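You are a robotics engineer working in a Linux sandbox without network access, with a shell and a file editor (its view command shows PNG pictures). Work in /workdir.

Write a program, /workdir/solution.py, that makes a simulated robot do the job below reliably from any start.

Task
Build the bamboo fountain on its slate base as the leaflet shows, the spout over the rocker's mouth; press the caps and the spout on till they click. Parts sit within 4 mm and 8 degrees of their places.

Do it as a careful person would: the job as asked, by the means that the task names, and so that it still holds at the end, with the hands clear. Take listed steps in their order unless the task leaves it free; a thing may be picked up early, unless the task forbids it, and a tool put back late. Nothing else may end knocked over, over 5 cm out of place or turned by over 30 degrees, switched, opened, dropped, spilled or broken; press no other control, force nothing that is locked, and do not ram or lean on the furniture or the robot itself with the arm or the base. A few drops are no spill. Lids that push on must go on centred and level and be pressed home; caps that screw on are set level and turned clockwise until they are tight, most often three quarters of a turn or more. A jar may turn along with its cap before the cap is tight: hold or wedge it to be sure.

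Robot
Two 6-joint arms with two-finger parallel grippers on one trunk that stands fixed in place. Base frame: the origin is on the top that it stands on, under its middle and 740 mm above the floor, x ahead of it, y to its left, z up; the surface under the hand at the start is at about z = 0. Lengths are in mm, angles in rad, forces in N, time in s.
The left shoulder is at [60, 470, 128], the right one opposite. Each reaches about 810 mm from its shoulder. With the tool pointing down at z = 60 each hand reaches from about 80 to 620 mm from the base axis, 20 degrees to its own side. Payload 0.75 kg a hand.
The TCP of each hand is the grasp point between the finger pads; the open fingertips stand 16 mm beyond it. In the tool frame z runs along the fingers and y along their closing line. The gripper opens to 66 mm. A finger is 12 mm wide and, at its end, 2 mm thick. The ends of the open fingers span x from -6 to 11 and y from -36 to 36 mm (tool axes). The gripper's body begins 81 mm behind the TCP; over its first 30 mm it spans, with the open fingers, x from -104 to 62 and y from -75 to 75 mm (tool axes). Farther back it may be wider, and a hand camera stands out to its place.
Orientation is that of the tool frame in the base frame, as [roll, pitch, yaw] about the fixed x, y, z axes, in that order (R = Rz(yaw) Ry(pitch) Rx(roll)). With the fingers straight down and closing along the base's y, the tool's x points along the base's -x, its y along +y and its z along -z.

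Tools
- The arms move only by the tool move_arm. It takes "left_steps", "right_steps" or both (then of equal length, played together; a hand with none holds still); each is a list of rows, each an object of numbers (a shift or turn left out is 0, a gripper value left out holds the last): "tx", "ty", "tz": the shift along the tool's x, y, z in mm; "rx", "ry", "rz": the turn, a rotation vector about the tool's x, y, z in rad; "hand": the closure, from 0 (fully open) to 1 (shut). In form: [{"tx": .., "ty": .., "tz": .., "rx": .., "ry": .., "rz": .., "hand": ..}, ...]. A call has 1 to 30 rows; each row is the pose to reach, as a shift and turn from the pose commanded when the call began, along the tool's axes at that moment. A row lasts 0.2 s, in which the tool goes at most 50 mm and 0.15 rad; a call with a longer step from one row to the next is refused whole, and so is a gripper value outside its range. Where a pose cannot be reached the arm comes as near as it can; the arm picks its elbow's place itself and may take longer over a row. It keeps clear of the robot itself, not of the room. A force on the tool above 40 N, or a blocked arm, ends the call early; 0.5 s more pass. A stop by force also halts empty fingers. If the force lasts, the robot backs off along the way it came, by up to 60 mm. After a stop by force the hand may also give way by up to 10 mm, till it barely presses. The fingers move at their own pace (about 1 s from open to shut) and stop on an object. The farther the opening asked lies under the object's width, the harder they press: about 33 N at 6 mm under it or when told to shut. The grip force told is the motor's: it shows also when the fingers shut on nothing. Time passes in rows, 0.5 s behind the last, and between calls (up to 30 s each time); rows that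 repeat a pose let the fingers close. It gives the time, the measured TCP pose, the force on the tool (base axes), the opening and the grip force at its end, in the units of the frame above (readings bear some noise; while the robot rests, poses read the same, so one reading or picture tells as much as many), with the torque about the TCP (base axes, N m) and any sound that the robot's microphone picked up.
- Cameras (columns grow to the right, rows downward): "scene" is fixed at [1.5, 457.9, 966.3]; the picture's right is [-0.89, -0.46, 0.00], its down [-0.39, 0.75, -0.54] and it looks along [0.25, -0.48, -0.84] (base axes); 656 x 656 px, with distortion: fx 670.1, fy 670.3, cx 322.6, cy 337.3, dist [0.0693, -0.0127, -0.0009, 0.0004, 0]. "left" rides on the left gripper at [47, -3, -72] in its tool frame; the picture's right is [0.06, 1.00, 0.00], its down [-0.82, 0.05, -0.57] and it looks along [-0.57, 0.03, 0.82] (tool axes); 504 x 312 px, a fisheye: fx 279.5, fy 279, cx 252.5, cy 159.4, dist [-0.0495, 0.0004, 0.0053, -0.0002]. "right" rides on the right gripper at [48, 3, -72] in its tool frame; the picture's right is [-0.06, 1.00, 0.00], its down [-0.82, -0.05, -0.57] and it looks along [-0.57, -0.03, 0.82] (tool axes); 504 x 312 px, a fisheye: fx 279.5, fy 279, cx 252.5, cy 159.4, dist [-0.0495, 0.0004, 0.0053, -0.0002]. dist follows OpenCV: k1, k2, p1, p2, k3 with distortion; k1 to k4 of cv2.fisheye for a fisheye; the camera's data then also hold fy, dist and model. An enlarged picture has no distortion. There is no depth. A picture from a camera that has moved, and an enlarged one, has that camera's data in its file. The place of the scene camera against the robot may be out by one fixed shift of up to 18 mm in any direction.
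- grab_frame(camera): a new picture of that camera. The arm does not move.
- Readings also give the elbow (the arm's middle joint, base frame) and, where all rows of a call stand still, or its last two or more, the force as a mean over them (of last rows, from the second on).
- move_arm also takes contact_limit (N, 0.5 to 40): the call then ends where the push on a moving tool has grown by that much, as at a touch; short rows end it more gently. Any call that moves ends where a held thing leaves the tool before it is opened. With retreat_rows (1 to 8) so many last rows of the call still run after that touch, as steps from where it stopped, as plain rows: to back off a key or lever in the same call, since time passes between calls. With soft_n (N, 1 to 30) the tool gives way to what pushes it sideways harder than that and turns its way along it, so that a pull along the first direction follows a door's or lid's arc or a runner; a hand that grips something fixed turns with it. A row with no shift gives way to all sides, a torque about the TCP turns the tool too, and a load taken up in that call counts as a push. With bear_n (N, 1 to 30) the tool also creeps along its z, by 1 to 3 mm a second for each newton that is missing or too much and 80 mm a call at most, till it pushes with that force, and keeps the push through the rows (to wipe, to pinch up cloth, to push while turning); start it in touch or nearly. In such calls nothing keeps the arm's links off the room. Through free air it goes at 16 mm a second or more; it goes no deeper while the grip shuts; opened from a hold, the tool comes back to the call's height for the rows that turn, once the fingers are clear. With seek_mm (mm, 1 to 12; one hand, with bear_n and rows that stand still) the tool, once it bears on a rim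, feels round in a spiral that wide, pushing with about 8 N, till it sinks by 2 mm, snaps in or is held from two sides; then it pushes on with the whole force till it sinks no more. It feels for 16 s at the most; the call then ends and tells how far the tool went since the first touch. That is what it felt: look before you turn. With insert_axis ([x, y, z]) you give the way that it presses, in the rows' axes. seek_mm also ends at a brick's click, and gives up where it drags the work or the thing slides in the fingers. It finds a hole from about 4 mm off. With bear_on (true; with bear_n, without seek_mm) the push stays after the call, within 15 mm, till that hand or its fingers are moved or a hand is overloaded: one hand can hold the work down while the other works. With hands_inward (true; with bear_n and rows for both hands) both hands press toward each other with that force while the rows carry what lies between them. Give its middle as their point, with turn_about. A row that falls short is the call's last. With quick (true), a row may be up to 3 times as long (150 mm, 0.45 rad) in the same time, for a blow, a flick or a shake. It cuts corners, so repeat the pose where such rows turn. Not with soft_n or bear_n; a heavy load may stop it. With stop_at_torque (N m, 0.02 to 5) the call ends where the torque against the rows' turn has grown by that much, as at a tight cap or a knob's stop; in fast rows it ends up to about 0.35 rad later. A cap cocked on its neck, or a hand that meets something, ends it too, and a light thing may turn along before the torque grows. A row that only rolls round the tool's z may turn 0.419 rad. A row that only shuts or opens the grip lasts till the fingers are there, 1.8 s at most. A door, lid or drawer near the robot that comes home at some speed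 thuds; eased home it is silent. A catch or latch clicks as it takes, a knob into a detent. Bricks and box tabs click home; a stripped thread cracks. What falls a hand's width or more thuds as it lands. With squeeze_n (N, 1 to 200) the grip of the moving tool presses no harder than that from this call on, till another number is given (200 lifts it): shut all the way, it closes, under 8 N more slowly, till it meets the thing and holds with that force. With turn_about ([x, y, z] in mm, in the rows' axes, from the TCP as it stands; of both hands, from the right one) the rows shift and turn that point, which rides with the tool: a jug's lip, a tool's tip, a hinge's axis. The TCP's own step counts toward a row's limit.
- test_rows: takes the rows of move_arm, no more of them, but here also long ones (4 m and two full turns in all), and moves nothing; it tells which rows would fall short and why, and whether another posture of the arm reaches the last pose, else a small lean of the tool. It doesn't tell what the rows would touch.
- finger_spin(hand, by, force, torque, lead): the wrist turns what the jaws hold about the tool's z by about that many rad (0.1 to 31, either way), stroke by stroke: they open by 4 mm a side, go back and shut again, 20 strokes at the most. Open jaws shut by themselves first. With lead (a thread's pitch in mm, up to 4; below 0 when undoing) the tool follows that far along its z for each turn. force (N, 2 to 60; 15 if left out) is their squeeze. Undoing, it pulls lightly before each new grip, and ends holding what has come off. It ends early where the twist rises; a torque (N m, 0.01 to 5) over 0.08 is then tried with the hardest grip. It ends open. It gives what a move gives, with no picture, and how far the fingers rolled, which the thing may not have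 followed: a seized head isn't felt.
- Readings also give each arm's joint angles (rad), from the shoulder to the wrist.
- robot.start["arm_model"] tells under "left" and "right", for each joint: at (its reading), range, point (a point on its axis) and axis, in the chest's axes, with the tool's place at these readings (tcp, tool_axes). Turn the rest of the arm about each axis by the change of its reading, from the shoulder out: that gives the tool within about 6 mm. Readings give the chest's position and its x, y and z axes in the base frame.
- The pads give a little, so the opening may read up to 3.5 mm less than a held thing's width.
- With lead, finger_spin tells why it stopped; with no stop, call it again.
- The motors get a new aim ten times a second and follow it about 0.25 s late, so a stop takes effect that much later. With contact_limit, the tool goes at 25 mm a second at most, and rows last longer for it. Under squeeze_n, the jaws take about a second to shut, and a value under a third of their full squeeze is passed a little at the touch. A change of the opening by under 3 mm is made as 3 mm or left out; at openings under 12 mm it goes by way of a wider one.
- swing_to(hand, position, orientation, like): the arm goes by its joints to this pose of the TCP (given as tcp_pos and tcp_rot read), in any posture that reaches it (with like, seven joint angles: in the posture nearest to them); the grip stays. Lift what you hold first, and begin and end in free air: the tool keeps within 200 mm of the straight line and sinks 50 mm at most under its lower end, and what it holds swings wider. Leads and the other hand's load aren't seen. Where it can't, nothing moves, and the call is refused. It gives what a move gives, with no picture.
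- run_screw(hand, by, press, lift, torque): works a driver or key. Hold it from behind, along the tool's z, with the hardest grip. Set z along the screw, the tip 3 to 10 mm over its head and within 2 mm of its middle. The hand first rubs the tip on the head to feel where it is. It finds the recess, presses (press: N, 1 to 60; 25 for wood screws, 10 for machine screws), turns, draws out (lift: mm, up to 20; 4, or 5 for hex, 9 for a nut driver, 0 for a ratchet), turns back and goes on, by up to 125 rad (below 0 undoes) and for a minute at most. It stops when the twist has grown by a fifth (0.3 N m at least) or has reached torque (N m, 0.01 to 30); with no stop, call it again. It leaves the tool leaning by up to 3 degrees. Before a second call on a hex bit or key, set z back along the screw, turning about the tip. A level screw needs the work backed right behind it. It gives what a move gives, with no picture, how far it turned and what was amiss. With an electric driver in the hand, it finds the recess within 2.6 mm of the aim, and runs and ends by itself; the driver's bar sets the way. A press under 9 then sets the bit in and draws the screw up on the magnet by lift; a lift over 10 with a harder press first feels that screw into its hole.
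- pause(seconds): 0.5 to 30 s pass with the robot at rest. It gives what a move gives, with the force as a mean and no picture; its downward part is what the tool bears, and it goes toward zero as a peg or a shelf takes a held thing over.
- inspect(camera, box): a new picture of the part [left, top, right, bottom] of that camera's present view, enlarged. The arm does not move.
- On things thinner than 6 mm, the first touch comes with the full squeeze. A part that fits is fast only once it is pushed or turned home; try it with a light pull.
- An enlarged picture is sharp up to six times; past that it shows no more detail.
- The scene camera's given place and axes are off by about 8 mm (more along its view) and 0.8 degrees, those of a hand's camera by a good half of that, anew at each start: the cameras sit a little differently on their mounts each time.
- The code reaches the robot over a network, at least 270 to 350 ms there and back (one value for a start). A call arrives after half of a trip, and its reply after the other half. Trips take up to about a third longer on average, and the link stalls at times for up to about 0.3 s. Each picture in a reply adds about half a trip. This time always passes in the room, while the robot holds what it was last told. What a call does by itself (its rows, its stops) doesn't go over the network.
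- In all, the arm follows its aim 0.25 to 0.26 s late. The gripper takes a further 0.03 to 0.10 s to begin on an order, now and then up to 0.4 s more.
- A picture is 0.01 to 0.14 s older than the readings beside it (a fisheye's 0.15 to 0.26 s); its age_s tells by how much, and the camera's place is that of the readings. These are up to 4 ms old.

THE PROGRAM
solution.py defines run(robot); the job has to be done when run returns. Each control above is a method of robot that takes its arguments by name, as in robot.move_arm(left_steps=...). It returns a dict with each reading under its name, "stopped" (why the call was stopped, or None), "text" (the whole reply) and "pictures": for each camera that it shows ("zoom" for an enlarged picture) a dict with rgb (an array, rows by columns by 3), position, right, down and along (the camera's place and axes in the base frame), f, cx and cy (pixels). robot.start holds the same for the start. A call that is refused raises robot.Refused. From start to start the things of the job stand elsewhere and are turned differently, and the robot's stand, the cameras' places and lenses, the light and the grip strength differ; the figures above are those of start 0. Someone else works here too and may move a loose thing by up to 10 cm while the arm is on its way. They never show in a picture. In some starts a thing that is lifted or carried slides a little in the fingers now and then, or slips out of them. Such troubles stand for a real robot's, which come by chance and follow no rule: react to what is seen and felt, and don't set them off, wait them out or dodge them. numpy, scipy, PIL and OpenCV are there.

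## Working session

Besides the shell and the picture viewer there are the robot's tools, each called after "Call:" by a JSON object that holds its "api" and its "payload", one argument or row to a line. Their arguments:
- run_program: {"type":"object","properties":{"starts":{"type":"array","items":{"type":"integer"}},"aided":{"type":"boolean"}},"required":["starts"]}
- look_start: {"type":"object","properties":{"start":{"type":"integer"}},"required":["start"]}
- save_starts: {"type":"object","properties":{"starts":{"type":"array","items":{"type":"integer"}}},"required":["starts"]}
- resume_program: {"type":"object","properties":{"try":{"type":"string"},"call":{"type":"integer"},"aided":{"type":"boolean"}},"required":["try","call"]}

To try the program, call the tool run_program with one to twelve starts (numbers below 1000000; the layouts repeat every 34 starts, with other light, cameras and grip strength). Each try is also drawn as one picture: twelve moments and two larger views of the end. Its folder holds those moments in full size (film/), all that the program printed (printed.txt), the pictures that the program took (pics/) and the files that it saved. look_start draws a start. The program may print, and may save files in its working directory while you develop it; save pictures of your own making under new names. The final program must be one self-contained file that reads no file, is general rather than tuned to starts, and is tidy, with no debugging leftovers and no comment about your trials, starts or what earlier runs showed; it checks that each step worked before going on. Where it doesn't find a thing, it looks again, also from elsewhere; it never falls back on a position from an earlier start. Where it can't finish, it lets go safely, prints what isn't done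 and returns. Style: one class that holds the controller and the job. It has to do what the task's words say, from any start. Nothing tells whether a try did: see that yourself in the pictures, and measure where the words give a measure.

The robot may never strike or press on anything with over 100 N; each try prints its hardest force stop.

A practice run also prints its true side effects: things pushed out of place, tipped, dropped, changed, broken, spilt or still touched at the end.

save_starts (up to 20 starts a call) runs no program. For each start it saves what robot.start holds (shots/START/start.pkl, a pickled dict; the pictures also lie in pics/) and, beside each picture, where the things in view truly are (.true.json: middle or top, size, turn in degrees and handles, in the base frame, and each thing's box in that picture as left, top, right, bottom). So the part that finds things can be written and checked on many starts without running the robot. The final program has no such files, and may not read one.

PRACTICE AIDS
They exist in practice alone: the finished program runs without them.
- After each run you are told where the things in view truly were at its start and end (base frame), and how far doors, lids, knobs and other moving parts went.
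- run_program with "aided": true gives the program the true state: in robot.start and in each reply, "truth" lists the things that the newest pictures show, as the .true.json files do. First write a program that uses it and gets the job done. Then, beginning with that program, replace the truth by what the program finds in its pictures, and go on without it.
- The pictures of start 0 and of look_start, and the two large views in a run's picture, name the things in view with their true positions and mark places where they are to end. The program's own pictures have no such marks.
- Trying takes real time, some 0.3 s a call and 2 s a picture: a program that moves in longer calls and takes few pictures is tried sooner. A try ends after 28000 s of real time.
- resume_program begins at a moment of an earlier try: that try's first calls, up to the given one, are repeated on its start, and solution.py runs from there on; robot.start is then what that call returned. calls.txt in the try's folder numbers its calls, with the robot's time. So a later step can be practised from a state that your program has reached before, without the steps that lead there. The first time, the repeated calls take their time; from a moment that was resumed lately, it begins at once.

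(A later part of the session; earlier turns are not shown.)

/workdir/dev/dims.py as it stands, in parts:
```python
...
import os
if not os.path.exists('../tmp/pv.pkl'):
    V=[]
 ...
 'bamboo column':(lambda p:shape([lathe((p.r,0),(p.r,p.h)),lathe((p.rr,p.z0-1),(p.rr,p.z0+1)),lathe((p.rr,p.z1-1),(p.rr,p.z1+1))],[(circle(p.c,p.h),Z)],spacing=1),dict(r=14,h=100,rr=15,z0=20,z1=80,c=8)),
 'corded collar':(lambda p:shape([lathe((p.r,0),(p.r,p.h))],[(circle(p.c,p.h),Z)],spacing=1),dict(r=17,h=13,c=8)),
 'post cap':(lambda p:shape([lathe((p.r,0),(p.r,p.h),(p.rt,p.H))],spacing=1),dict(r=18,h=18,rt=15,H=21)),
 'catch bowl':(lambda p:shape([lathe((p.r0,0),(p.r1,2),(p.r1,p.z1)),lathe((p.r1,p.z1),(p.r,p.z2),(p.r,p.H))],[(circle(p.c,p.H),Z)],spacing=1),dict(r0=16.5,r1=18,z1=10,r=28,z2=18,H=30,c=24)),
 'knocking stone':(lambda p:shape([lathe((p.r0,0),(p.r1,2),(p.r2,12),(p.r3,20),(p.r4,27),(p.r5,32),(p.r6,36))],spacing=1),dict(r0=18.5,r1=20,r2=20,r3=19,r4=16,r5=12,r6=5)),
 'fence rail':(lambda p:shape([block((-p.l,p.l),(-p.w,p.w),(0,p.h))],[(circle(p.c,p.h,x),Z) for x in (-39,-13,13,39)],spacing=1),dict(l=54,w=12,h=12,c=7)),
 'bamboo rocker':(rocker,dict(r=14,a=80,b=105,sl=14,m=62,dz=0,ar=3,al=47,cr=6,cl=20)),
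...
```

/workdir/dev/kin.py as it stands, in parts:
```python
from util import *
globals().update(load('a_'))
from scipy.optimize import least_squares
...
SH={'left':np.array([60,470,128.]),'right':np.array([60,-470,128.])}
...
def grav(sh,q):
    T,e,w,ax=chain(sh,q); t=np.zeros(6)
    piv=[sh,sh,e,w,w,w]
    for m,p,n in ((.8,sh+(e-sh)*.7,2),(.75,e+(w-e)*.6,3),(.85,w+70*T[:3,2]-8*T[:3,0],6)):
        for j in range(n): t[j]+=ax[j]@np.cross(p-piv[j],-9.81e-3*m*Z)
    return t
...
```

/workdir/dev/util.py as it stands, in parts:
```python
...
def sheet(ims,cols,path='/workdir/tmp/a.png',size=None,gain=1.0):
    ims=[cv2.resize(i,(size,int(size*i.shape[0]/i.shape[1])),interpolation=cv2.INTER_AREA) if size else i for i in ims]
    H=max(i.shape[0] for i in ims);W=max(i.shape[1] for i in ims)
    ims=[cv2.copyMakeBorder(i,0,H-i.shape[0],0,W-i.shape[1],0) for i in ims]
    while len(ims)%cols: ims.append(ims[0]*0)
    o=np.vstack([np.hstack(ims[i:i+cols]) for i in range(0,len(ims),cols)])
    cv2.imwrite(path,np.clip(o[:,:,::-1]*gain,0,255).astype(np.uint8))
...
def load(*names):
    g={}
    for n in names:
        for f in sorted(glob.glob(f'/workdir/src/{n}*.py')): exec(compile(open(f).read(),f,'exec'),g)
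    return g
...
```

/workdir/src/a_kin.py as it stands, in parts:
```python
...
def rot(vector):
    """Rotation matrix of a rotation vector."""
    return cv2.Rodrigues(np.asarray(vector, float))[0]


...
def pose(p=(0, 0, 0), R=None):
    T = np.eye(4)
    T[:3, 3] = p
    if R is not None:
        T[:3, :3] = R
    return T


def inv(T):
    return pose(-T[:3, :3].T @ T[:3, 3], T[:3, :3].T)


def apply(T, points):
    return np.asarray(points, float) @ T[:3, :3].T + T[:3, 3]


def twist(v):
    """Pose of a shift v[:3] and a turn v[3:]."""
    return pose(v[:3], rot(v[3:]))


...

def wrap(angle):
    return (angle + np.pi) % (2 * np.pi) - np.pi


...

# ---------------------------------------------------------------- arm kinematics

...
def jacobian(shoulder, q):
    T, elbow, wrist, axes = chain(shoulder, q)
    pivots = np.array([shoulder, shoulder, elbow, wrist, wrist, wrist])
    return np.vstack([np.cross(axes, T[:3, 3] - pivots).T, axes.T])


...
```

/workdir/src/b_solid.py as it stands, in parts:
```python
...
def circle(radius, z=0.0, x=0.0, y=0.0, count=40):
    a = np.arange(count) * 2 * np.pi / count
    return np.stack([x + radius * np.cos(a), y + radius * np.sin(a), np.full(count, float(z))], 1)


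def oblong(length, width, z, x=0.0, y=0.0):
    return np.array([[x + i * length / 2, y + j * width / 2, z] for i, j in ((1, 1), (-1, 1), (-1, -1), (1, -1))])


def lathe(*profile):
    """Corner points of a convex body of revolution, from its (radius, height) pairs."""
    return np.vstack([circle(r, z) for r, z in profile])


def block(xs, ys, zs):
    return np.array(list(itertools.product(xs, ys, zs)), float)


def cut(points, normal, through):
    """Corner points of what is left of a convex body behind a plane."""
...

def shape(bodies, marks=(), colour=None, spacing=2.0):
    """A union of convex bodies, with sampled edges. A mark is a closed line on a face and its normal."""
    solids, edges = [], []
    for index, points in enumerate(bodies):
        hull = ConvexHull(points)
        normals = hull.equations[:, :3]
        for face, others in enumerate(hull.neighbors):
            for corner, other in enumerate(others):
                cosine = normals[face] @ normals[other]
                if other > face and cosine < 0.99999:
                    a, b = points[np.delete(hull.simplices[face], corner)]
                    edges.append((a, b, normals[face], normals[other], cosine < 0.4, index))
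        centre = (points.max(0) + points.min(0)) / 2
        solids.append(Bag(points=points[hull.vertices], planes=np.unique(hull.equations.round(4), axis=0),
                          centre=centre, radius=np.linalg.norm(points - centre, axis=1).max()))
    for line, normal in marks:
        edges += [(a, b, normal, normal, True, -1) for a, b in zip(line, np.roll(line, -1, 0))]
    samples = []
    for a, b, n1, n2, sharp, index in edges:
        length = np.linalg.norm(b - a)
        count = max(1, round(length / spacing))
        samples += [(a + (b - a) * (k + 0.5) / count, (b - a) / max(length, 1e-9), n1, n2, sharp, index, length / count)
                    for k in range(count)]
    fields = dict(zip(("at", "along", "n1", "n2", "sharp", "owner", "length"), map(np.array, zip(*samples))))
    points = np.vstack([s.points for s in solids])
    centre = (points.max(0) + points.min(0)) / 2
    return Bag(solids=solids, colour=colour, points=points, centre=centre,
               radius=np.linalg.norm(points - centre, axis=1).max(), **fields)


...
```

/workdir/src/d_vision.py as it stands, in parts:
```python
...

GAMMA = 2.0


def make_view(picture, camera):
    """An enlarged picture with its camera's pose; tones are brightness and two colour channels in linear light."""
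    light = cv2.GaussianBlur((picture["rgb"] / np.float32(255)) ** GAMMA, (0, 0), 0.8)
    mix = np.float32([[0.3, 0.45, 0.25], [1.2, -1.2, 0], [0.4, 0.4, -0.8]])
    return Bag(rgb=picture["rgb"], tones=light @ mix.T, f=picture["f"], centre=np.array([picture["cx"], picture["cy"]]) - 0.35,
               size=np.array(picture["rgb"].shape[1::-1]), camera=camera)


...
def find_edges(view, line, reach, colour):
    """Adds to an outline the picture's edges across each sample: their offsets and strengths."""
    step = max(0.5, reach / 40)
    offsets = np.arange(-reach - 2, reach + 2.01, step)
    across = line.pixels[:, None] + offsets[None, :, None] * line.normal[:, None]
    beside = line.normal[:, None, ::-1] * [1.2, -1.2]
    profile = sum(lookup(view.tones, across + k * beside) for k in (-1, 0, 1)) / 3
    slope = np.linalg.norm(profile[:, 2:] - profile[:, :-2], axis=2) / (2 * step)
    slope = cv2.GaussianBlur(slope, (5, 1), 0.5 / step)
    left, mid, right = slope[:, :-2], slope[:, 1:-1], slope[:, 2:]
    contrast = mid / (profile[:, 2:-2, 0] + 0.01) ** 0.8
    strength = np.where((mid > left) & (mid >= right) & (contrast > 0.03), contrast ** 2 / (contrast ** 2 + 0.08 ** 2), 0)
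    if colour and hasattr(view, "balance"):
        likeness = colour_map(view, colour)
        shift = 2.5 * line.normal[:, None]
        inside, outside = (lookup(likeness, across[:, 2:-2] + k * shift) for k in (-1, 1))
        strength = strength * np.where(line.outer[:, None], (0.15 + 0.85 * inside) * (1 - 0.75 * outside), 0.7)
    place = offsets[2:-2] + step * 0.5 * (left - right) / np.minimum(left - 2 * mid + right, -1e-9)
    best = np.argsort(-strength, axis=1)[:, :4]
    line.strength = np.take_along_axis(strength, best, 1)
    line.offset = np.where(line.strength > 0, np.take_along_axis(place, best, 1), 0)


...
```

```bash
cd /workdir/dev && cat exp4.py fitbase.py | head -120
```

```text
import pickle
SG={'left':np.array([-1,1,1,-1,1,-1.]),'right':np.ones(6)}
def rpy(r): return rot(r[2]*Z)@rot(r[1]*Y)@rot(r[0]*X)
def run(robot):
    s=robot.start
    sh={h:np.array(s['arm_model'][h]['point'][1])+[0,0,128] for h in SG}
    rq=lambda r,h: np.delete(r[h+'_joint angles'],2)*SG[h]
    cmd={}
    log=[]
    b=[t for t in s['truth'] if t['name']=='slate base'][0]['centre']; b=np.array([b[0]-7,b[1],20.])
    park={h:pose(sh[h]+[250,0,200],leaning(0,0)) for h in SG}
    for h in SG:
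        robot.move_arm(**{h+'_steps':[dict(tz=-30),dict(tz=-60)]})
        r=robot.swing_to(hand=h,position=list(park[h][:3,3]),orientation=[np.pi,0,np.pi])
        cmd[h]=backward(sh[h],park[h])
    def go(h,q,hand=0):
        q0=cmd[h]; n=1
        while True:
            Ts=[forward(sh[h],q0+(q-q0)*i/n) for i in range(n+1)]
            d=np.array([untwist(inv(a)@c) for a,c in zip(Ts,Ts[1:])])
            if np.linalg.norm(d[:,:3],axis=1).max()<45 and np.linalg.norm(d[:,3:],axis=1).max()<.14: break
            n+=1
        for k in range(0,n,30):
            rows=[dict(zip(('tx','ty','tz','rx','ry','rz'),map(float,untwist(inv(Ts[k])@T))),hand=hand) for T in Ts[k+1:k+31]]
            r=robot.move_arm(**{h+'_steps':rows})
        if r['stopped']: print('STOP',r['stopped'])
        cmd[h]=q
        return robot.pause(seconds=.5)
    rng=np.random.default_rng(int(abs(s['pictures']['scene']['position'][0])))
    for h in SG:
        for t in s['truth']:
            aim=np.array(t['centre'])
            if t['name']=='slate base' or (aim[1]>0)!=(h=='left'): continue
            n=0
            for _ in range(3000):
                d=aim-sh[h]; hd=np.arctan2(d[1],d[0])
                R=leaning(hd+rng.uniform(-2.2,2.2),(-.4,0,.3,.55,.6)[n]+rng.normal(0,.05))
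                dist=rng.uniform(230,330 if n<3 else 450)
                cam=aim-R@[-.4,0,.916]*dist
                T=pose(cam-R@[47,0,-72],R)
                q=backward(sh[h],T)
                if q is None or T[2,3]<200 or T[0,3]>430 or T[1,3]>500 or (T[0,3]<200 and abs(T[1,3])<250) or q[2]<.5 or q[2]>2.3 or q[4]<.3 or q[4]>2.1 or abs(q[5])>2.8 or abs(q[3])>1.5: continue
                w=chain(sh[h],q)[2]
                if w[0]<150 or w[1]>520 or w[0]>480: continue
                if min(forward(sh[h],cmd[h]+(q-cmd[h])*t)[2,3] for t in np.linspace(0,1,10))<195: continue
                r=go(h,q); w=max(48,18+.55*max(t['size'])*279/dist); v=max(w,104)
                log.append(dict(kind='view',t=t,h=h,cmd=q,r=r,pic=robot.inspect(camera=h,box=[int(k) for k in (252-w,v-w,252+w,v+w)])['pictures']['zoom']))
                n+=1
                if n==5: break
        go(h,backward(sh[h],park[h]))
    h='right'; spot=np.array([480,-560,0.]) if b[1]>0 else np.array([540,-600,0.])
    for lean in (0,.6):
        R=leaning(-.2,lean); P=lambda z: backward(sh[h],pose(spot+[0,0,z],R))
        go(h,P(200),1); go(h,P(70),1)
        for z in range(50,-6,-5): log.append(dict(kind='press',z=z,lean=lean,cmd=P(z),r=go(h,P(z),1)))
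        for j in range(6):
            for sg in (1,-1):
                q=P(0)+np.eye(6)[j]*sg*.015; log.append(dict(kind='press',z=j,lean=lean,cmd=q,r=go(h,q,1)))
        go(h,P(70),1);go(h,P(200),1)
    pickle.dump(dict(log=log,start=s,b=b),open('log.pkl','wb'))
from util import *
globals().update(load('a_','b_','d_'))
import time
P0=dict(L=280,W=160,H=20,cu=39,cs=26,cv=62.5,cr=6.6,pu=5.5,pv=36,pl=18,pw=11,bu=-79,br=19,su=103,sr=21,ru=-66.5,rv=56,rr=5,rt=159)
def mk(p):
    p=Bag(**p)
    return shape([block((-p.L/2,p.L/2),(-p.W/2,p.W/2),(0,p.H)),lathe((p.rr,p.H-1),(p.rr,p.rt-3),(p.rr-1.7,p.rt))+[p.ru,p.rv,0]],
      [(circle(p.cr,p.H,p.cu+p.cs*i,p.cv),Z) for i in range(4)]+[(oblong(p.pl,p.pw,p.H,p.pu,s*p.pv),Z) for s in (1,-1)]+[(circle(p.br,p.H,p.bu),Z),(circle(p.sr,p.H,p.su),Z)],spacing=2.5)
def coarse(v,form,T):
    g=np.hypot(np.linalg.norm(cv2.Sobel(v.tones,-1,1,0),axis=2),np.linalg.norm(cv2.Sobel(v.tones,-1,0,1),axis=2))/8
    g=cv2.GaussianBlur(np.minimum(g,.4),(0,0),2.5); g-=cv2.GaussianBlur(g,(0,0),8)
    out=[]
    for a in (-.09,-.06,-.03,0,.03,.06,.09):
        C=v.camera@twist([0,0,0,0,0,a]); l=outline(v,C,form,T); P=apply(inv(C)@T,l.at)[::2]; w=(l.span*(l.outer+2*l.mark))[::2]
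        for rx in np.arange(-.12,.121,.01):
            for ry in np.arange(-.12,.121,.01):
                R=rot([rx,ry,0]); out.append((lookup(g,project(v,P@R)[None])[0]@w,C@pose(R=R)))
    out.sort(key=lambda t:-t[0]); return out[0][1]
if __name__=='__main__':
    form=mk(P0); res=[];ims=[]
    for s in (0,5,15):
        D=pickle.load(open(f'../runs/004_start{s}/log.pkl','rb'))
        B=pose([*D['b'][:2],0],rot(-np.pi/2*Z))
        for l in D['log']:
            if l['kind']!='view': continue
            v=make_view(l['pic'],campose(l['pic']))
            C=coarse(v,form,B); t=time.time()
            r=fit([(v,form,())],lambda x:[(C@twist(x),B)],spread_of([15]*3,[.05]*3),(12,8,4,2,2))
            C=r.poses[0][0]
            res.append(dict(s=s,h=l['h'],C=C,read=v.camera,B=B,r=l['r'],cmd=l['cmd'],pic=l['pic'],raw=l['raw'],match=r.lines[0].match,k=l['k'],cov=r.spread))
            if len(res)%11==0: print(s,l['h'],'%.2f %.2fs'%(r.lines[0].match,time.time()-t),C[:3,3]-v.camera[:3,3],np.degrees(rotvec(inv(v.camera)@C)),np.sqrt(np.diag(r.spread))[:3]); ims.append(overlay(v.rgb,r.lines))
    pickle.dump(res,open('../tmp/views.pkl','wb')); sheet(ims[::4],3)
```

```bash
cd /workdir/dev && OMP_NUM_THREADS=1 python - <<'E'
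from kin import *
for s in (0,5):
    L=[l for l in pickle.load(open(f'../runs/007_start{s}/log.pkl','rb'))['log'] if l['kind']=='press']
    h='right'
    for l in L[:24]:
        r=l['r']; q=np.delete(r[h+'_joint angles'],2); tau=jacobian(SH[h],q).T@np.r_[np.array(r[h+'_mean force'])*1e-3,r[h+'_moment']]
        print(l['z'],np.round((l['cmd']-q)*1e3,1),np.round(tau,2),r[h+'_mean force'],r[h+'_tcp_pos'])
    print(grav(SH[h],q)); print(r['text'])
E
```

```text
50 [-11.5  -2.8 -10.8   5.    1.2  -8.5] [ 0.32 -1.78 -1.58  0.1  -0.33  0.02] [2.6, 0.04, 3.5] [537.8, -594.6, 46.0]
45 [-11.5  -8.9  -3.6   5.   -2.   -8.5] [ 0.33 -1.58 -1.35  0.08 -0.28  0.02] [2.15, 0.17, 3.06] [539.0, -595.1, 40.5]
40 [-11.5  -7.7  -1.7   5.   -1.   -8.5] [ 0.38 -1.57 -1.37  0.11 -0.29  0.03] [2.27, 0.27, 3.03] [539.4, -595.3, 35.8]
35 [-11.5  -8.3   0.8   5.   -2.9  -6.5] [ 0.29 -1.67 -1.48  0.13 -0.35  0.09] [2.46, 0.15, 3.13] [539.7, -595.3, 31.2]
30 [-11.5 -12.7   4.    5.   -3.7  -6.5] [ 0.34 -1.5  -1.08  0.1  -0.11  0.02] [1.29, 0.42, 3.02] [540.1, -595.8, 24.9]
25 [-11.5 -13.    4.9   5.   -4.3  -6.5] [ 0.29 -1.65 -1.48  0.14 -0.36  0.08] [2.51, 0.12, 3.04] [540.3, -595.6, 20.4]
20 [-11.5 -13.    8.5   5.  -11.9  -6.5] [ 0.32 -2.54 -1.21  0.1   0.28  0.04] [-0.17, 0.8, 5.57] [540.2, -595.6, 16.4]
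15 [-11.5  -3.9   9.8   5.  -17.3  -6.5] [ 0.34 -6.26 -4.29  0.09 -0.42  0.07] [3.95, -0.18, 12.37] [540.1, -595.6, 16.2]
10 [ -9.5   5.4  13.7   5.  -27.6  -6.5] [ 0.41 -8.35 -4.1   0.15  0.72  0.11] [-0.74, 1.28, 18.01] [540.1, -595.6, 16.2]
5 [ -9.5  14.9  14.4   5.  -35.8  -6.5] [  0.34 -10.09  -4.25   0.1    1.4    0.08] [-3.71, 1.84, 22.35] [540.0, -595.6, 16.1]
0 [ -9.5  22.6  16.8   5.  -46.8  -5.5] [  0.53 -12.79  -4.32   0.2    2.62   0.08] [-8.52, 3.51, 29.37] [540.0, -595.6, 16.1]
-5 [ -9.5  30.5  20.8   3.  -56.7  -5.5] [  0.45 -15.26  -5.29   0.21   3.01   0.12] [-9.77, 3.75, 34.9] [540.0, -595.6, 16.0]
0 [  5.5  22.6  16.8   3.  -44.8  -5.5] [ -0.34 -12.75  -2.99  -0.08   3.29   0.04] [-14.74, 3.24, 29.58] [540.1, -595.7, 16.0]
0 [-22.5  22.6  16.8  -2.  -44.8  -3.5] [  1.64 -12.26  -3.6    0.61   2.9    0.04] [-9.73, 6.05, 28.55] [540.0, -595.5, 16.0]
1 [ -7.5  38.6  13.8  -2.  -40.8  -1.5] [  0.61 -16.24  -6.6    0.31   2.41  -0.04] [-6.94, 3.0, 36.19] [539.9, -595.6, 16.0]
1 [ -7.5  10.6   9.8   0.  -35.8  -3.5] [ 0.68 -9.43 -3.43  0.38  1.78  0.08] [-5.09, 2.92, 21.59] [539.9, -595.6, 16.1]
2 [ -7.5  27.6  23.8  -2.  -33.8  -1.5] [  0.54 -12.22  -4.47   0.33   2.11   0.12] [-7.2, 3.27, 27.51] [539.9, -595.5, 16.2]
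2 [ -7.5  20.6   3.8   0.  -47.8  -1.5] [  0.66 -10.17   0.23   0.37   4.69   0.09] [-20.84, 7.03, 26.0] [540.1, -595.7, 16.1]
3 [ -6.5  23.6  13.8  12.  -39.8  -3.5] [  0.17 -12.74  -4.82  -0.02   2.2    0.  ] [-6.83, 2.14, 28.81] [540.0, -595.7, 16.0]
3 [-13.5  23.6  13.8  -5.  -39.8  -1.5] [  0.84 -12.61  -4.4    0.46   2.45   0.08] [-7.79, 3.96, 28.81] [540.1, -595.4, 16.1]
4 [-13.5  23.6  13.8  10.  -24.8  -1.5] [  0.62 -12.43  -4.61   0.19   1.81  -0.  ] [-7.83, 3.33, 27.18] [540.1, -595.4, 16.1]
4 [ -9.5  25.6   9.8   5.  -50.8  -1.5] [  0.36 -12.84  -1.88   0.1    4.06  -0.04] [-18.97, 5.64, 30.57] [540.0, -595.5, 16.0]
5 [ -9.5  27.6   8.8   5.  -35.8  -0.5] [  0.26 -12.12  -3.11  -0.01   3.2   -0.1 ] [-12.06, 3.5, 28.65] [540.0, -595.6, 16.0]
5 [ -9.5  27.6   8.8   3.  -33.8 -13.5] [  0.36 -12.31  -3.32   0.22   3.06   0.15] [-11.67, 4.12, 28.8] [540.1, -595.5, 16.1]
[ 0.     8.272  3.561 -0.003  0.068 -0.   ]
time_s: 309.0
left_tcp_pos: [307.7, 475.2, 149.9]
left_tcp_rot: [-2.606, 0.384, 2.063]
left_force: [1.4, 0.4, 1.0]
left_mean force: [0.61, 0.51, 1.4]
left_moment: [0.05, 0.15, 0.0]
left_opening: 65.9
left_finger_force: 0.2
left_joint angles: [-0.344, -0.026, 0.0, 2.011, 0.407, 1.67, -1.597]
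left_elbow: [109.0, 487.3, 430.2]
right_tcp_pos: [540.1, -595.5, 16.1]
right_tcp_rot: [-3.138, 0.002, 2.955]
right_force: [-12.1, 4.0, 28.6]
right_mean force: [-11.67, 4.12, 28.8]
right_moment: [0.13, 0.6, -0.15]
right_opening: 0.0
right_finger_force: 23.2
right_joint angles: [-0.255, 0.616, 0.0, 1.375, -0.003, 1.148, -0.066]
right_elbow: [275.1, -525.9, 337.9]
chest position: [-0.0, -0.0, 127.9]
chest axes: [[1.0, 0.0, 0.0005], [0.0, 1.0, -0.0006], [-0.0005, 0.0006, 1.0]]
hardest press of base, trunk or arm so far: 70 N
stops so far: 3
50 [-12.1  -6.2  -1.5   2.   -5.7  -4.1] [ 0.24 -1.18 -0.81  0.09 -0.01 -0.05] [0.46, 0.35, 2.83] [478.9, -554.8, 47.4]
45 [-10.1  -8.6   5.    2.   -5.8  -4.1] [ 0.36 -1.49 -1.4   0.19 -0.28  0.01] [1.89, 0.5, 3.27] [480.4, -555.3, 42.4]
40 [-7.1 -9.8  6.3  2.  -5.8 -4.1] [ 0.17 -1.51 -1.34  0.2  -0.21  0.06] [1.68, 0.19, 3.4] [480.2, -556.9, 37.5]
35 [-7.1 -8.8  1.2  2.  -2.8 -4.1] [ 0.11 -1.45 -1.39  0.14 -0.29  0.05] [1.91, -0.02, 3.13] [479.5, -556.5, 31.7]
30 [ -7.1 -11.6   4.9   2.   -2.7  -4.1] [ 0.3  -1.42 -1.35  0.23 -0.27  0.08] [2.01, 0.48, 3.11] [480.0, -557.0, 26.8]
25 [ -7.1 -10.2   2.3   2.   -4.5  -4.1] [ 0.1  -1.42 -1.37  0.17 -0.28  0.06] [1.99, -0.02, 3.06] [479.6, -557.2, 22.0]
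20 [ -5.1 -11.6   5.5   2.   -4.2  -4.1] [ 0.16 -1.35 -1.11  0.21 -0.14  0.12] [1.3, 0.39, 3.05] [479.8, -557.8, 16.3]
15 [ -5.1  -4.9   8.3   0.  -13.9  -4.1] [ 0.21 -5.33 -3.72  0.19 -0.16  0.05] [2.58, 0.08, 12.47] [479.8, -557.6, 15.8]
10 [ -5.1   8.1   9.9   2.  -22.4  -4.1] [ 0.07 -7.73 -3.8   0.07  0.82  0.01] [-1.8, 0.57, 19.49] [479.7, -557.6, 15.8]
5 [ -5.1  18.2  10.2   2.  -32.9  -4.1] [  0.23 -10.23  -4.11   0.08   1.73  -0.03] [-5.34, 1.59, 26.71] [479.7, -557.5, 15.7]
0 [ -5.1  27.5  12.3   2.  -42.2  -4.1] [  0.18 -13.99  -4.96   0.1    2.79  -0.03] [-9.54, 2.35, 37.09] [479.6, -557.5, 15.6]
-5 [ -5.1  39.   15.    5.  -53.5  -4.1] [-0.17 -1.06 -1.54 -0.11 -0.52 -0.05] [3.13, -1.19, 1.95] [479.6, -558.9, 15.9]
0 [  0.9  29.5  12.3   0.  -58.2  -6.1] [-0.2   1.57  2.23 -0.2   0.8  -0.09] [-4.63, 0.24, -2.74] [477.4, -553.8, 15.8]
0 [ -8.1  29.5  12.3  -2.  -60.2  -1.1] [0.26 1.43 1.82 0.08 0.59 0.05] [-3.23, 1.46, -2.65] [475.9, -561.5, 16.2]
1 [  1.9  44.5  12.3   0.  -53.2   0.9] [-0.18 -0.07  0.75 -0.1   0.6  -0.09] [-2.64, -0.08, 1.04] [477.6, -560.1, 16.3]
1 [ -2.1  18.5  14.3   5.  -60.2  -8.1] [-0.34  2.19  1.53 -0.12  0.1  -0.04] [-1.07, -0.68, -5.07] [477.0, -559.8, 17.9]
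2 [ -2.1  33.5  29.3   0.  -58.2  -2.1] [-0.24 -0.76 -1.91 -0.1  -0.95 -0.07] [4.75, -1.76, 0.59] [477.5, -559.3, 18.2]
2 [ -2.1  33.5  10.3   0.  -56.2  -2.1] [ 0.1   1.35  2.48 -0.06  1.14 -0.05] [-5.57, 1.29, -1.72] [481.1, -559.5, 20.3]
3 [ -2.1  33.5  23.3   1.  -58.2  -2.1] [-0.14 -0.03 -0.44  0.04 -0.32  0.05] [1.31, -0.49, -0.36] [480.9, -557.4, 20.3]
3 [ -2.1  33.5  23.3   1.  -58.2  -2.1] [-0.32 -0.23 -1.01 -0.12 -0.57 -0.02] [2.76, -1.42, -0.14] [480.4, -562.2, 20.4]
4 [ -2.1  33.5  23.3   5.  -60.2  -2.1] [-0.24 -0.09 -1.59 -0.17 -1.13 -0.03] [4.81, -1.68, -1.33] [477.2, -559.8, 20.5]
4 [ -2.1  33.5  23.3   3.  -64.2  -2.1] [-0.17 -0.09 -1.3  -0.18 -0.81 -0.12] [4.04, -1.54, -0.76] [482.3, -560.7, 20.4]
5 [ -2.1  33.5  23.3   3.  -60.2  -3.1] [-0.27  0.18 -0.11 -0.13 -0.2  -0.08] [0.45, -0.92, -0.75] [479.8, -559.7, 19.9]
5 [ -2.1  33.5  23.3   0.  -56.2 -10.1] [-0.19 -0.1  -1.08 -0.08 -0.64  0.02] [3.4, -1.13, -0.51] [480.6, -559.3, 19.9]
[ 0.     7.043  3.316 -0.001  0.067 -0.   ]
time_s: 318.3
left_tcp_pos: [312.3, 471.2, 323.0]
left_tcp_rot: [3.142, -0.016, 3.14]
left_force: [2.1, 0.7, 2.2]
left_mean force: [1.25, 0.12, 1.52]
left_moment: [-0.05, 0.11, -0.04]
left_opening: 66.1
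left_finger_force: 0.1
left_joint angles: [-0.003, -0.297, 0.0, 1.56, 0.0, 1.894, -0.005]
left_elbow: [29.0, 470.1, 432.1]
right_tcp_pos: [480.6, -559.3, 19.9]
right_tcp_rot: [-3.142, 0.0, 2.948]
right_force: [3.9, -1.0, 0.0]
right_mean force: [3.4, -1.13, -0.51]
right_moment: [-0.01, 0.07, -0.02]
right_opening: 0.0
right_finger_force: 0.0
right_joint angles: [-0.209, 0.415, 0.0, 1.712, 0.0, 1.014, -0.016]
right_elbow: [231.9, -506.2, 378.1]
chest position: [0.0, -0.0, 128.0]
chest axes: [[1.0, 0.0, 0.0], [0.0, 1.0, 0.0], [0.0, 0.0, 1.0]]
stops so far: 1, the hardest at 50 N
```

```bash
cd /workdir && python - <<'E'
import re
s=open('src/a_kin.py').read()
open('dev/old_kin.py','w').write(s)
i=s.index('# ---------------------------------------------------------------- arm kinematics')
s=s[:i]+'''# ---------------------------------------------------------------- the arms

UPPER_ARM, UPPER_BEND = np.hypot(60, 300), np.arctan2(60, 300)
FOREARM, HAND, SPAN = 300.0, 199.7, 66.0
PAD = np.array([3.5, 0, 9])
FLANGE = np.array([[0.0, 0, 1], [0, 1, 0], [-1, 0, 0]])
JOINT_LOW = np.array([-2.6, -1.1, 0.42, -2.0, 0.2, -2.95])
JOINT_HIGH = np.array([2.6, 1.16, 2.85, 2.0, 2.1, 2.95])
STICTION = np.array([5, 11, 9, 3, 3, 5]) * 1e-3  # rad by which a joint trails its command
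SAG = np.array([0, 2.9, 2.0, 20, 13, 0]) * 1e-3  # rad per N m of the arm's weight
GIVE = np.array([14, 3.3, 3.3, 30, 14, 50]) * 1e-3  # rad per N m of load


def chain(shoulder, q):
    """Poses of the upper arm, the forearm and the tool at the joint angles q, with the joints' axes and pivots."""
    waist = rot(q[0] * Z)
    upper = waist @ rot(q[1] * Y)
    elbow = shoulder + upper @ [60, 0, 300]
    lower = waist @ rot((q[1] + q[2] - np.pi / 2) * Y)
    fore = lower @ rot(q[3] * X)
    wrist = elbow + FOREARM * fore[:, 0]
    hand = fore @ rot(q[4] * Y) @ rot(q[5] * X)
    return Bag(upper=pose(shoulder, upper), lower=pose(elbow, lower), tool=pose(wrist + HAND * hand[:, 0], hand @ FLANGE),
               axes=np.array([Z, waist[:, 1], waist[:, 1], fore[:, 0], fore[:, 1], hand[:, 0]]),
               pivots=np.array([shoulder, shoulder, elbow, wrist, wrist, wrist]))


def forward(shoulder, q):
    return chain(shoulder, q).tool


def backward(shoulder, T):
    """Joint angles (elbow up, wrist bent forward) for one or many tool poses; NaN out of reach."""
    w = T[..., :3, 3] - HAND * T[..., :3, 2] - shoulder
    cosine = ((w ** 2).sum(-1) - UPPER_ARM ** 2 - FOREARM ** 2) / (2 * UPPER_ARM * FOREARM)
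    bend = np.arccos(np.where(np.abs(cosine) < 1, cosine, np.nan))
    inner = np.arctan2(FOREARM * np.sin(bend), UPPER_ARM + FOREARM * np.cos(bend))
    q0 = np.arctan2(w[..., 1], w[..., 0])
    q1 = np.arctan2(np.hypot(w[..., 0], w[..., 1]), w[..., 2]) - inner - UPPER_BEND
    q2 = bend + UPPER_BEND
    along = np.stack([np.cos(q0) * np.sin(q1 + q2), np.sin(q0) * np.sin(q1 + q2), np.cos(q1 + q2)], -1)
    across = np.stack([-np.sin(q0), np.cos(q0), 0 * q0], -1)
    M = np.stack([along, across, np.cross(along, across)], -2) @ T[..., :3, :3] @ FLANGE.T
    return np.stack([q0, q1, q2, np.arctan2(M[..., 1, 0], -M[..., 2, 0]),
                     np.arccos(np.clip(M[..., 0, 0], -1, 1)), np.arctan2(M[..., 0, 1], M[..., 0, 2])], -1)


def within_limits(q, slack=0.0):
    return ((q > JOINT_LOW - slack) & (q < JOINT_HIGH + slack)).all(-1)


def awkwardness(q):
    """Cost of a posture: it grows toward the joints' limits and is infinite beyond them."""
    room = np.minimum(q - JOINT_LOW, JOINT_HIGH - q)
    cost = (np.maximum(1 - room / 0.25, 0) ** 2).sum(-1) + 0.12 * q[..., 3] ** 2 + 0.02 * q[..., 5] ** 2
    return np.where(within_limits(q), cost, np.inf)


def torques(links, point, force):
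    """Joint torques, in N m, of a force that acts at a point."""
    return (links.axes * np.cross(point - links.pivots, force)).sum(1) * 1e-3


def weight_torques(q):
    links = chain(np.zeros(3), q)
    elbow, wrist = links.pivots[2:4]
    masses = ((0.8, 0.7 * elbow, 2), (0.75, 0.4 * elbow + 0.6 * wrist, 3), (0.85, apply(links.tool, [-8, 0, 70 - HAND]), 6))
    levers = links.axes[:, 1::-1] * [1, -1]
    return sum(9.81e-3 * mass * (levers * (point - links.pivots)[:, :2]).sum(1) * (np.arange(6) < joints)
               for mass, point, joints in masses)


# An arm's errors: joint offsets, joint flex, the stand's shift and tilt, the camera's shift and turn.
ARM_ERRORS = np.hstack([[0.045] * 6, [0.001, 0.004, 0.005, 0.015, 0.015, 0.001], [3] * 3, [0.006] * 2, [4, 4, 7], [0.01] * 3])
CAMERA_SEAT = pose([48, 0, -72])


def true_tool(shoulder, q, errors):
    bent = q + errors[:6] + errors[6:12] * weight_torques(q)
    return pose(shoulder) @ twist(np.append(errors[12:17], 0)) @ forward(np.zeros(3), bent)


def true_camera(tool, lens, errors):
    return tool @ CAMERA_SEAT @ twist(errors[17:]) @ inv(CAMERA_SEAT) @ lens
'''
s=s.replace('''def wrap(angle):
    return (angle + np.pi) % (2 * np.pi) - np.pi
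''','''def nudged(T, v, about):
    """A pose after a shift v[:3] and a turn v[3:] about a point, in the outer frame."""
    return pose(about) @ twist(v) @ pose(-about) @ T


def spin(angle):
    return pose(R=rot(angle * Z))
''')
open('src/a_kin.py','w').write(s)

s=open('src/b_solid.py').read()
s=s.replace('''        centre = (points.max(0) + points.min(0)) / 2
        solids.append(Bag(points=points[hull.vertices], planes=np.unique(hull.equations.round(4), axis=0),
                          centre=centre, radius=np.linalg.norm(points - centre, axis=1).max()))
''','''        solids.append(bounded(points[hull.vertices], planes=np.unique(hull.equations.round(4), axis=0),
                              faces=points[hull.simplices]))
''')
s=s.replace('''    points = np.vstack([s.points for s in solids])
    centre = (points.max(0) + points.min(0)) / 2
    return Bag(solids=solids, colour=colour, points=points, centre=centre,
               radius=np.linalg.norm(points - centre, axis=1).max(), **fields)
''','''    form = bounded(np.vstack([solid.points for solid in solids]), solids=solids, colour=colour, **fields)
    scatter = form.centre + form.half * np.random.default_rng(0).uniform(-1, 1, (2500, 3))
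    inside = distance(form, scatter, 1.0) < -0.6
    form.filling, form.volume = scatter[inside][:300], inside.mean() * 8 * form.half.prod()
    return form


def distance(form, points, limit):
    """How far points in a shape's frame lie outside it at least, up to a limit."""
    gaps = np.full(len(points), float(limit))
    for solid in form.solids:
        near = np.flatnonzero((np.abs(points - solid.centre) < solid.half + limit).all(1))
        if len(near):
            gaps[near] = np.minimum(gaps[near], (points[near] @ solid.planes[:, :3].T + solid.planes[:, 3]).max(1))
    return gaps


def skin(form, spacing):
    """Points spread over the surface of a shape, its corners first."""
    points = [form.points]
    for a, b, c in np.vstack([solid.faces for solid in form.solids]):
        count = int(1.5 * max(np.linalg.norm([a - b, b - c, c - a], axis=1)) / spacing) + 1
        i, j = np.triu_indices(count + 1)
        points.append((np.outer(i, a) + np.outer(j - i, b) + np.outer(count - j, c)) / count)
    points = np.vstack(points)
    points = points[distance(form, points, 1.0) > -0.5]
    return points[np.unique(np.floor(points / spacing), axis=0, return_index=True)[1]]


def clearance(points, margins, things, limit):
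    """The least gap, up to a limit, between points with margins round them and things given as (shape, pose, margin)."""
    least, reach = limit, limit + np.max(margins)
    low, high = points.min(0), points.max(0)
    for form, T, margin in things:
        centre, half = apply(T, form.centre), np.abs(T[:3, :3]) @ form.half + reach + margin
        if (centre + half > low).all() and (centre - half < high).all():
            gaps = distance(form, (points - T[:3, 3]) @ T[:3, :3], reach + margin)
            least = min(least, (gaps - margins).min() - margin)
    return least
''')
s=s.replace('''def shape(bodies''','''def bounded(points, **fields):
    centre = (points.max(0) + points.min(0)) / 2
    return Bag(points=points, centre=centre, half=points.max(0) - centre,
               radius=np.linalg.norm(points - centre, axis=1).max(), **fields)


def shape(bodies''')
open('src/b_solid.py','w').write(s)
E
cat > src/c_parts.py <<'E'


# ---------------------------------------------------------------- the robot's bodies

def loft(*sections):
    """Convex bodies between rectangles, each given as (x range, y range, z)."""
    rings = [block(xs, ys, [z]) for xs, ys, z in sections]
    return [np.vstack(pair) for pair in zip(rings, rings[1:])]


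KNUCKLE = ((-21, 18), (3, 20), -24)
FINGERTIP = shape(loft(((0, 8.5), (0, 1.6), 16), KNUCKLE), spacing=50)
FINGER_ROOT = shape(loft(KNUCKLE, ((-26, 28), (5, 26), -50), ((-26, 28), (-8, 28), -78)), spacing=50)
PALM = shape([block((-20, 26), (-76, 76), (-100, -76)), block((-45, 25), (-40, 40), (-145, -100)),
              block((-110, -45), (-24, 24), (-142, -95)), block((26, 63), (-14, 14), (-100, -74))], spacing=50)
WRIST = shape([block((-42, 25), (-35, 35), (-222, -145))], spacing=50)
UPPER_LINK = shape([block((-22, 22), (-22, 22), (0, 300)), block((-25, 25), (-48, 48), (-25, 70)),
                    block((-25, 85), (-48, 48), (250, 325))], spacing=50)
LOWER_LINK = shape([block((-22, 75), (-52, 52), (-22, 22)), block((75, 200), (-24, 24), (-24, 24)),
                    block((165, 300), (-34, 34), (-34, 34))], spacing=50)
PLINTH = shape([lathe((110, 0), (110, 14)), lathe((72, 0), (68, 82)), lathe((55, 80), (55, 150)),
                block((-205, -60), (-55, 55), (0, 45))], spacing=50)
MAST = shape([lathe((58, 0), (58, 50), (35, 110)), np.vstack([circle(32, 60), circle(32, 580, -170)]),
              block((-210, -70), (-75, 75), (580, 760))], spacing=50)
FINGER_SKIN = np.vstack([skin(FINGERTIP, 4), skin(FINGER_ROOT, 11)])
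PALM_SKIN = skin(PALM, 15)


def finger_poses(opening):
    right = pose(opening / 2 * Y)
    return right, np.diag([1, -1, 1, 1]) @ right


def hand_points(opening):
    """Points on the gripper in the tool frame, and the margin that each needs."""
    points = np.vstack([apply(T, FINGER_SKIN) for T in finger_poses(opening)] + [PALM_SKIN])
    return points, np.interp(points[:, 2], [-100, -24, 16], [7, 3, 1.5])


# ---------------------------------------------------------------- the fountain's parts

SLAB = 22.0
CANE_HOLES = [(40 + 26 * k, 62) for k in range(4)]
MORTISES = [(5, 36), (5, -36)]
ROD, ROD_TOP = (-66, 56), 159
BOWL_RECESS, STONE_RECESS = (-78, 0), (102.4, 0)
ON_SIDE, UPSIDE_DOWN = rot(np.pi / 2 * Y), rot(np.pi * X)


def resting(form, R):
    """The pose of a shape turned by R, with its middle over the origin and its lowest point at height zero."""
    return pose([*-(R @ form.centre)[:2], -(form.points @ R[2]).min()], R)


def kind(name, form, turns, grips=(), rests=(), tumbles=(), axis=Z):
    """A kind of thing. It looks the same after each of so many turns about its z (0: any turn).

    grips are (pad point, width, closing line or None for any line across the axis, cost);
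    rests are the attitudes in which it may be put down, tumbles those in which it may also be found."""
    return Bag(name=name, form=form, turns=turns, grips=grips, axis=axis, skin=skin(form, max(6, form.radius / 10)),
               rests=[resting(form, R) for R in rests], tumbles=[resting(form, R) for R in tumbles])


def cane_kind(name, length):
    form = shape([lathe((4.2, 0), (5.9, 3), (5.9, length - 3), (4.2, length)), lathe((8.45, 39), (8.45, 41))], colour="bamboo")
    lying = rot((np.pi / 2 + (-0.07 if length < 80 else 2.5 / (length - 44))) * Y)
    return kind(name, form, 0, [((length - 14) * Z, 12, None, 0)], [lying], [np.eye(3)])


def post_kind():
    prong = cut(cut(lathe((14, 84), (14, 100), (12.4, 103)), -X, 3.6 * X), [-1, 0, 0.5], [3.6, 0, 97])
    tenon = np.vstack([oblong(14.2, 6.2, 0), oblong(18, 10, 3), oblong(18, 10, 16)])
    form = shape([tenon, lathe((14, 15), (14, 84)), prong, prong * [-1, 1, 1]], colour="bamboo")
    rolled = [ON_SIDE @ rot(k * np.pi / 4 * Z) for k in (2, 0, 1, 3)]
    return kind("post", form, 2, [(72 * Z, 28, None, 0), (50 * Z, 28, None, 0.4)], rolled[:1], rolled[1:] + [np.eye(3)])


def rocker_kind():
    across = rot(np.pi / 2 * X).T
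    tube = cut(lathe((15, -79), (15, 104)) @ ON_SIDE.T, [-1, 0, 1.355], [-63.6, 0, 0])
    form = shape([tube, lathe((2.8, -47), (2.8, 47)) @ across, lathe((5.7, -19.3), (5.7, 19.3)) @ across], colour="bamboo")
    grips = [(np.array([x, 0, 1]), 30, Y, cost) for x, cost in ((32, 0), (48, 0.4), (-30, 0.8))]
    return kind("rocker", form, 1, grips, [np.eye(3)], [UPSIDE_DOWN], X)


def spout_kind():
    nozzle = lathe((6.55, 0), (6.55, 55)) @ rot((np.pi / 2 + 0.3) * X).T + 28.4 * Z
    form = shape([lathe((14.8, 0), (14.8, 41), (11, 43.5)), nozzle], colour="bamboo")
    grips = [(26 * Z, 30, X, 0), (37 * Z, 30, None, 0.8), (8 * Z, 30, None, 1.0)]
    lying = [rot(0.19 * X) @ rot(side * np.pi / 2 * Y) for side in (-1, 1)]
    return kind("spout", form, 1, grips, [np.eye(3)] + lying, [UPSIDE_DOWN])


def round_kind(name, bodies, hole, colour, grips, tumbles):
    top = np.vstack(bodies)[:, 2].max()
    form = shape(bodies, [(circle(hole, top), Z)] if hole else (), colour)
    return kind(name, form, 0, [(z * Z, width, None, cost) for z, width, cost in grips], [np.eye(3)], tumbles)


CANES = [cane_kind(name, length) for name, length in
         (("longest cane", 120), ("long cane", 102), ("medium cane", 84), ("short cane", 66))]
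POST, ROCKER, SPOUT = post_kind(), rocker_kind(), spout_kind()
COLUMN = round_kind("column", [lathe((14.9, 0), (14.9, 100))], 8.7, "bamboo", [(86, 30, 0), (60, 30, 0.3)], [ON_SIDE])
COLLAR = round_kind("collar", [lathe((17.7, 0), (17.7, 12.7))], 7.7, "cord", [(10, 35, 0)], [ON_SIDE])
CAP = round_kind("cap", [lathe((17.8, 0), (17.8, 18.3), (15, 21.2))], 0, "dark wood", [(12, 36, 0)], [ON_SIDE])
BOWL = round_kind("bowl", [lathe((17, 0), (18.4, 2), (18.4, 9)), lathe((18.4, 8.9), (27.9, 15.6), (27.9, 30))],
                  24.4, "glaze", [(23, 56, 0)], [UPSIDE_DOWN])
STONE = round_kind("stone", [lathe((17, 0), (19.7, 2), (19.5, 20), (17.8, 27), (15.2, 32), (8, 36))],
                   0, "stone", [(19, 39, 0)], [])
RAIL = kind("rail", shape([block((-54, 54), (-12, 12), (0, 12))],
                          [(circle(7.06, z, x), up) for x in (-39, -13, 13, 39) for z, up in ((12, Z), (0, -Z))], "dark wood"),
            2, [(np.array([x, 0, 10]), 24, Y, abs(x) / 60) for x in (0, -26, 26)], [np.eye(3)], [rot(np.pi / 2 * X)], X)
BASE = kind("slate base", shape(
    [block((-140, 140), (-80, 80), (0, SLAB)), lathe((5, SLAB - 1), (5, ROD_TOP - 3), (3.3, ROD_TOP)) + [*ROD, 0]],
    [(circle(6.3, SLAB, *hole), Z) for hole in CANE_HOLES] + [(oblong(18.9, 10.9, SLAB, *hole), Z) for hole in MORTISES]
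    + [(circle(18.8, SLAB, *BOWL_RECESS), Z), (circle(20.8, SLAB, *STONE_RECESS), Z)], "slate", 2.5), 1, rests=[np.eye(3)])
HOLDER = kind("holder", shape([block((-95, 95), (-55, 55), (0, SLAB))], colour="wood", spacing=3), 2, rests=[np.eye(3)])
LEAFLET = kind("leaflet", shape([np.vstack([block((0, 193), (-210, 210), [0]), block([146], (-210, 210), [269])])],
                                colour="paper", spacing=8), 1, rests=[np.eye(3)])
E
python - <<'E'
s=open('/workdir/src/d_vision.py').read()
s=s.replace('''GAMMA = 2.0


def make_view(picture, camera):
    """An enlarged picture with its camera's pose; tones are brightness and two colour channels in linear light."""
    light = cv2.GaussianBlur((picture["rgb"] / np.float32(255)) ** GAMMA, (0, 0), 0.8)
''','''# Log red/green, log blue/green and log green against the table's: their means and deviations.
COLOURS = {"table": ((0, 0, -0.1), (0.04, 0.04, 0.4)),
           "bamboo": ((0.34, -0.39, -0.25), (0.065, 0.11, 0.5)),
           "glaze": ((-0.38, 0.19, -0.5), (0.16, 0.07, 0.5)),
           "stone": ((0.18, 0.095, 0.1), (0.04, 0.04, 0.27)),
           "paper": ((0.17, 0.09, 0.05), (0.04, 0.05, 0.3)),
           "cord": ((0.17, 0.13, -1.1), (0.05, 0.05, 0.35)),
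           "dark wood": ((0.35, 0.0, -1.05), (0.07, 0.075, 0.35)),
           "wood": ((0.45, -0.1, -0.65), (0.075, 0.06, 0.3)),
           "slate": ((0.115, 0.19, -0.7), (0.04, 0.045, 0.4))}


def tints(rgb):
    logs = np.log(cv2.GaussianBlur(rgb.astype(np.float32), (0, 0), 0.8) + 6)
    return logs @ np.float32([[1, -1, 0], [0, -1, 1], [0, 1, 0]]).T


def colour_map(view, colour):
    """How much each pixel of a view looks like a colour, from 0 to 1."""
    if colour not in view.maps:
        mean, deviation = np.float32(COLOURS[colour])
        misfit = (((tints(view.rgb) - view.balance - mean) / deviation) ** 2).sum(2)
        view.maps[colour] = 1 / (1 + (misfit / 5) ** 3)
    return view.maps[colour]


def make_view(picture, camera, balance):
    """An enlarged picture with its camera's pose; tones are brightness and two colour channels in linear light."""
    light = cv2.GaussianBlur((picture["rgb"] / np.float32(255)) ** 2, (0, 0), 0.8)
''').replace("camera=camera)","camera=camera, balance=balance, maps={})").replace('if colour and hasattr(view, "balance"):','if colour:')
open('/workdir/src/d_vision.py','w').write(s)
E
cd dev; sed -i "s/globals().update(load('a_'))/exec(open('old_kin.py').read())/" kin.py; cat > t1.py <<'E'
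from util import *
import time; t=time.time()
globals().update(load('a_','b_','c_','d_')); print(time.time()-t,len(FINGER_SKIN),len(PALM_SKIN),len(POST.skin),len(ROCKER.skin))
V=pickle.load(open('../tmp/pv.pkl','rb'))
def bal(rgb): F=tints(rgb)[::4,::4].reshape(-1,3); return np.median(F[(F[:,0]<-.1)&(F[:,1]<0)],0)
B={}
for s,t,pic,C,h in V: B.setdefault((s,h),[]).append(bal(pic['rgb']))
B={k:np.nanmedian(v,0) for k,v in B.items()}
col={'catch bowl':'glaze','knocking stone':'stone','corded collar':'cord','fence rail':'dark wood','post cap':'dark wood','slate base':'slate','bamboo holder':'wood'}
ims=[];seen=set()
for s,t,pic,C,h in V[::-1]:
    k=(t['name'],h=='scene',s if h=='scene' and t['name'] in col else 0)
    if k in seen or t['name'] in('long cane','medium cane'): continue
    seen.add(k); v=make_view(pic,C,B[s,h]); m=colour_map(v,col.get(t['name'],'bamboo'))
    ims+=[v.rgb,np.repeat((m*255).astype(np.uint8)[...,None],3,2)]
sheet(ims,10,size=170)
E
OMP_NUM_THREADS=1 python t1.py
```

```text
0.7228178977966309 333 252 372 282
```

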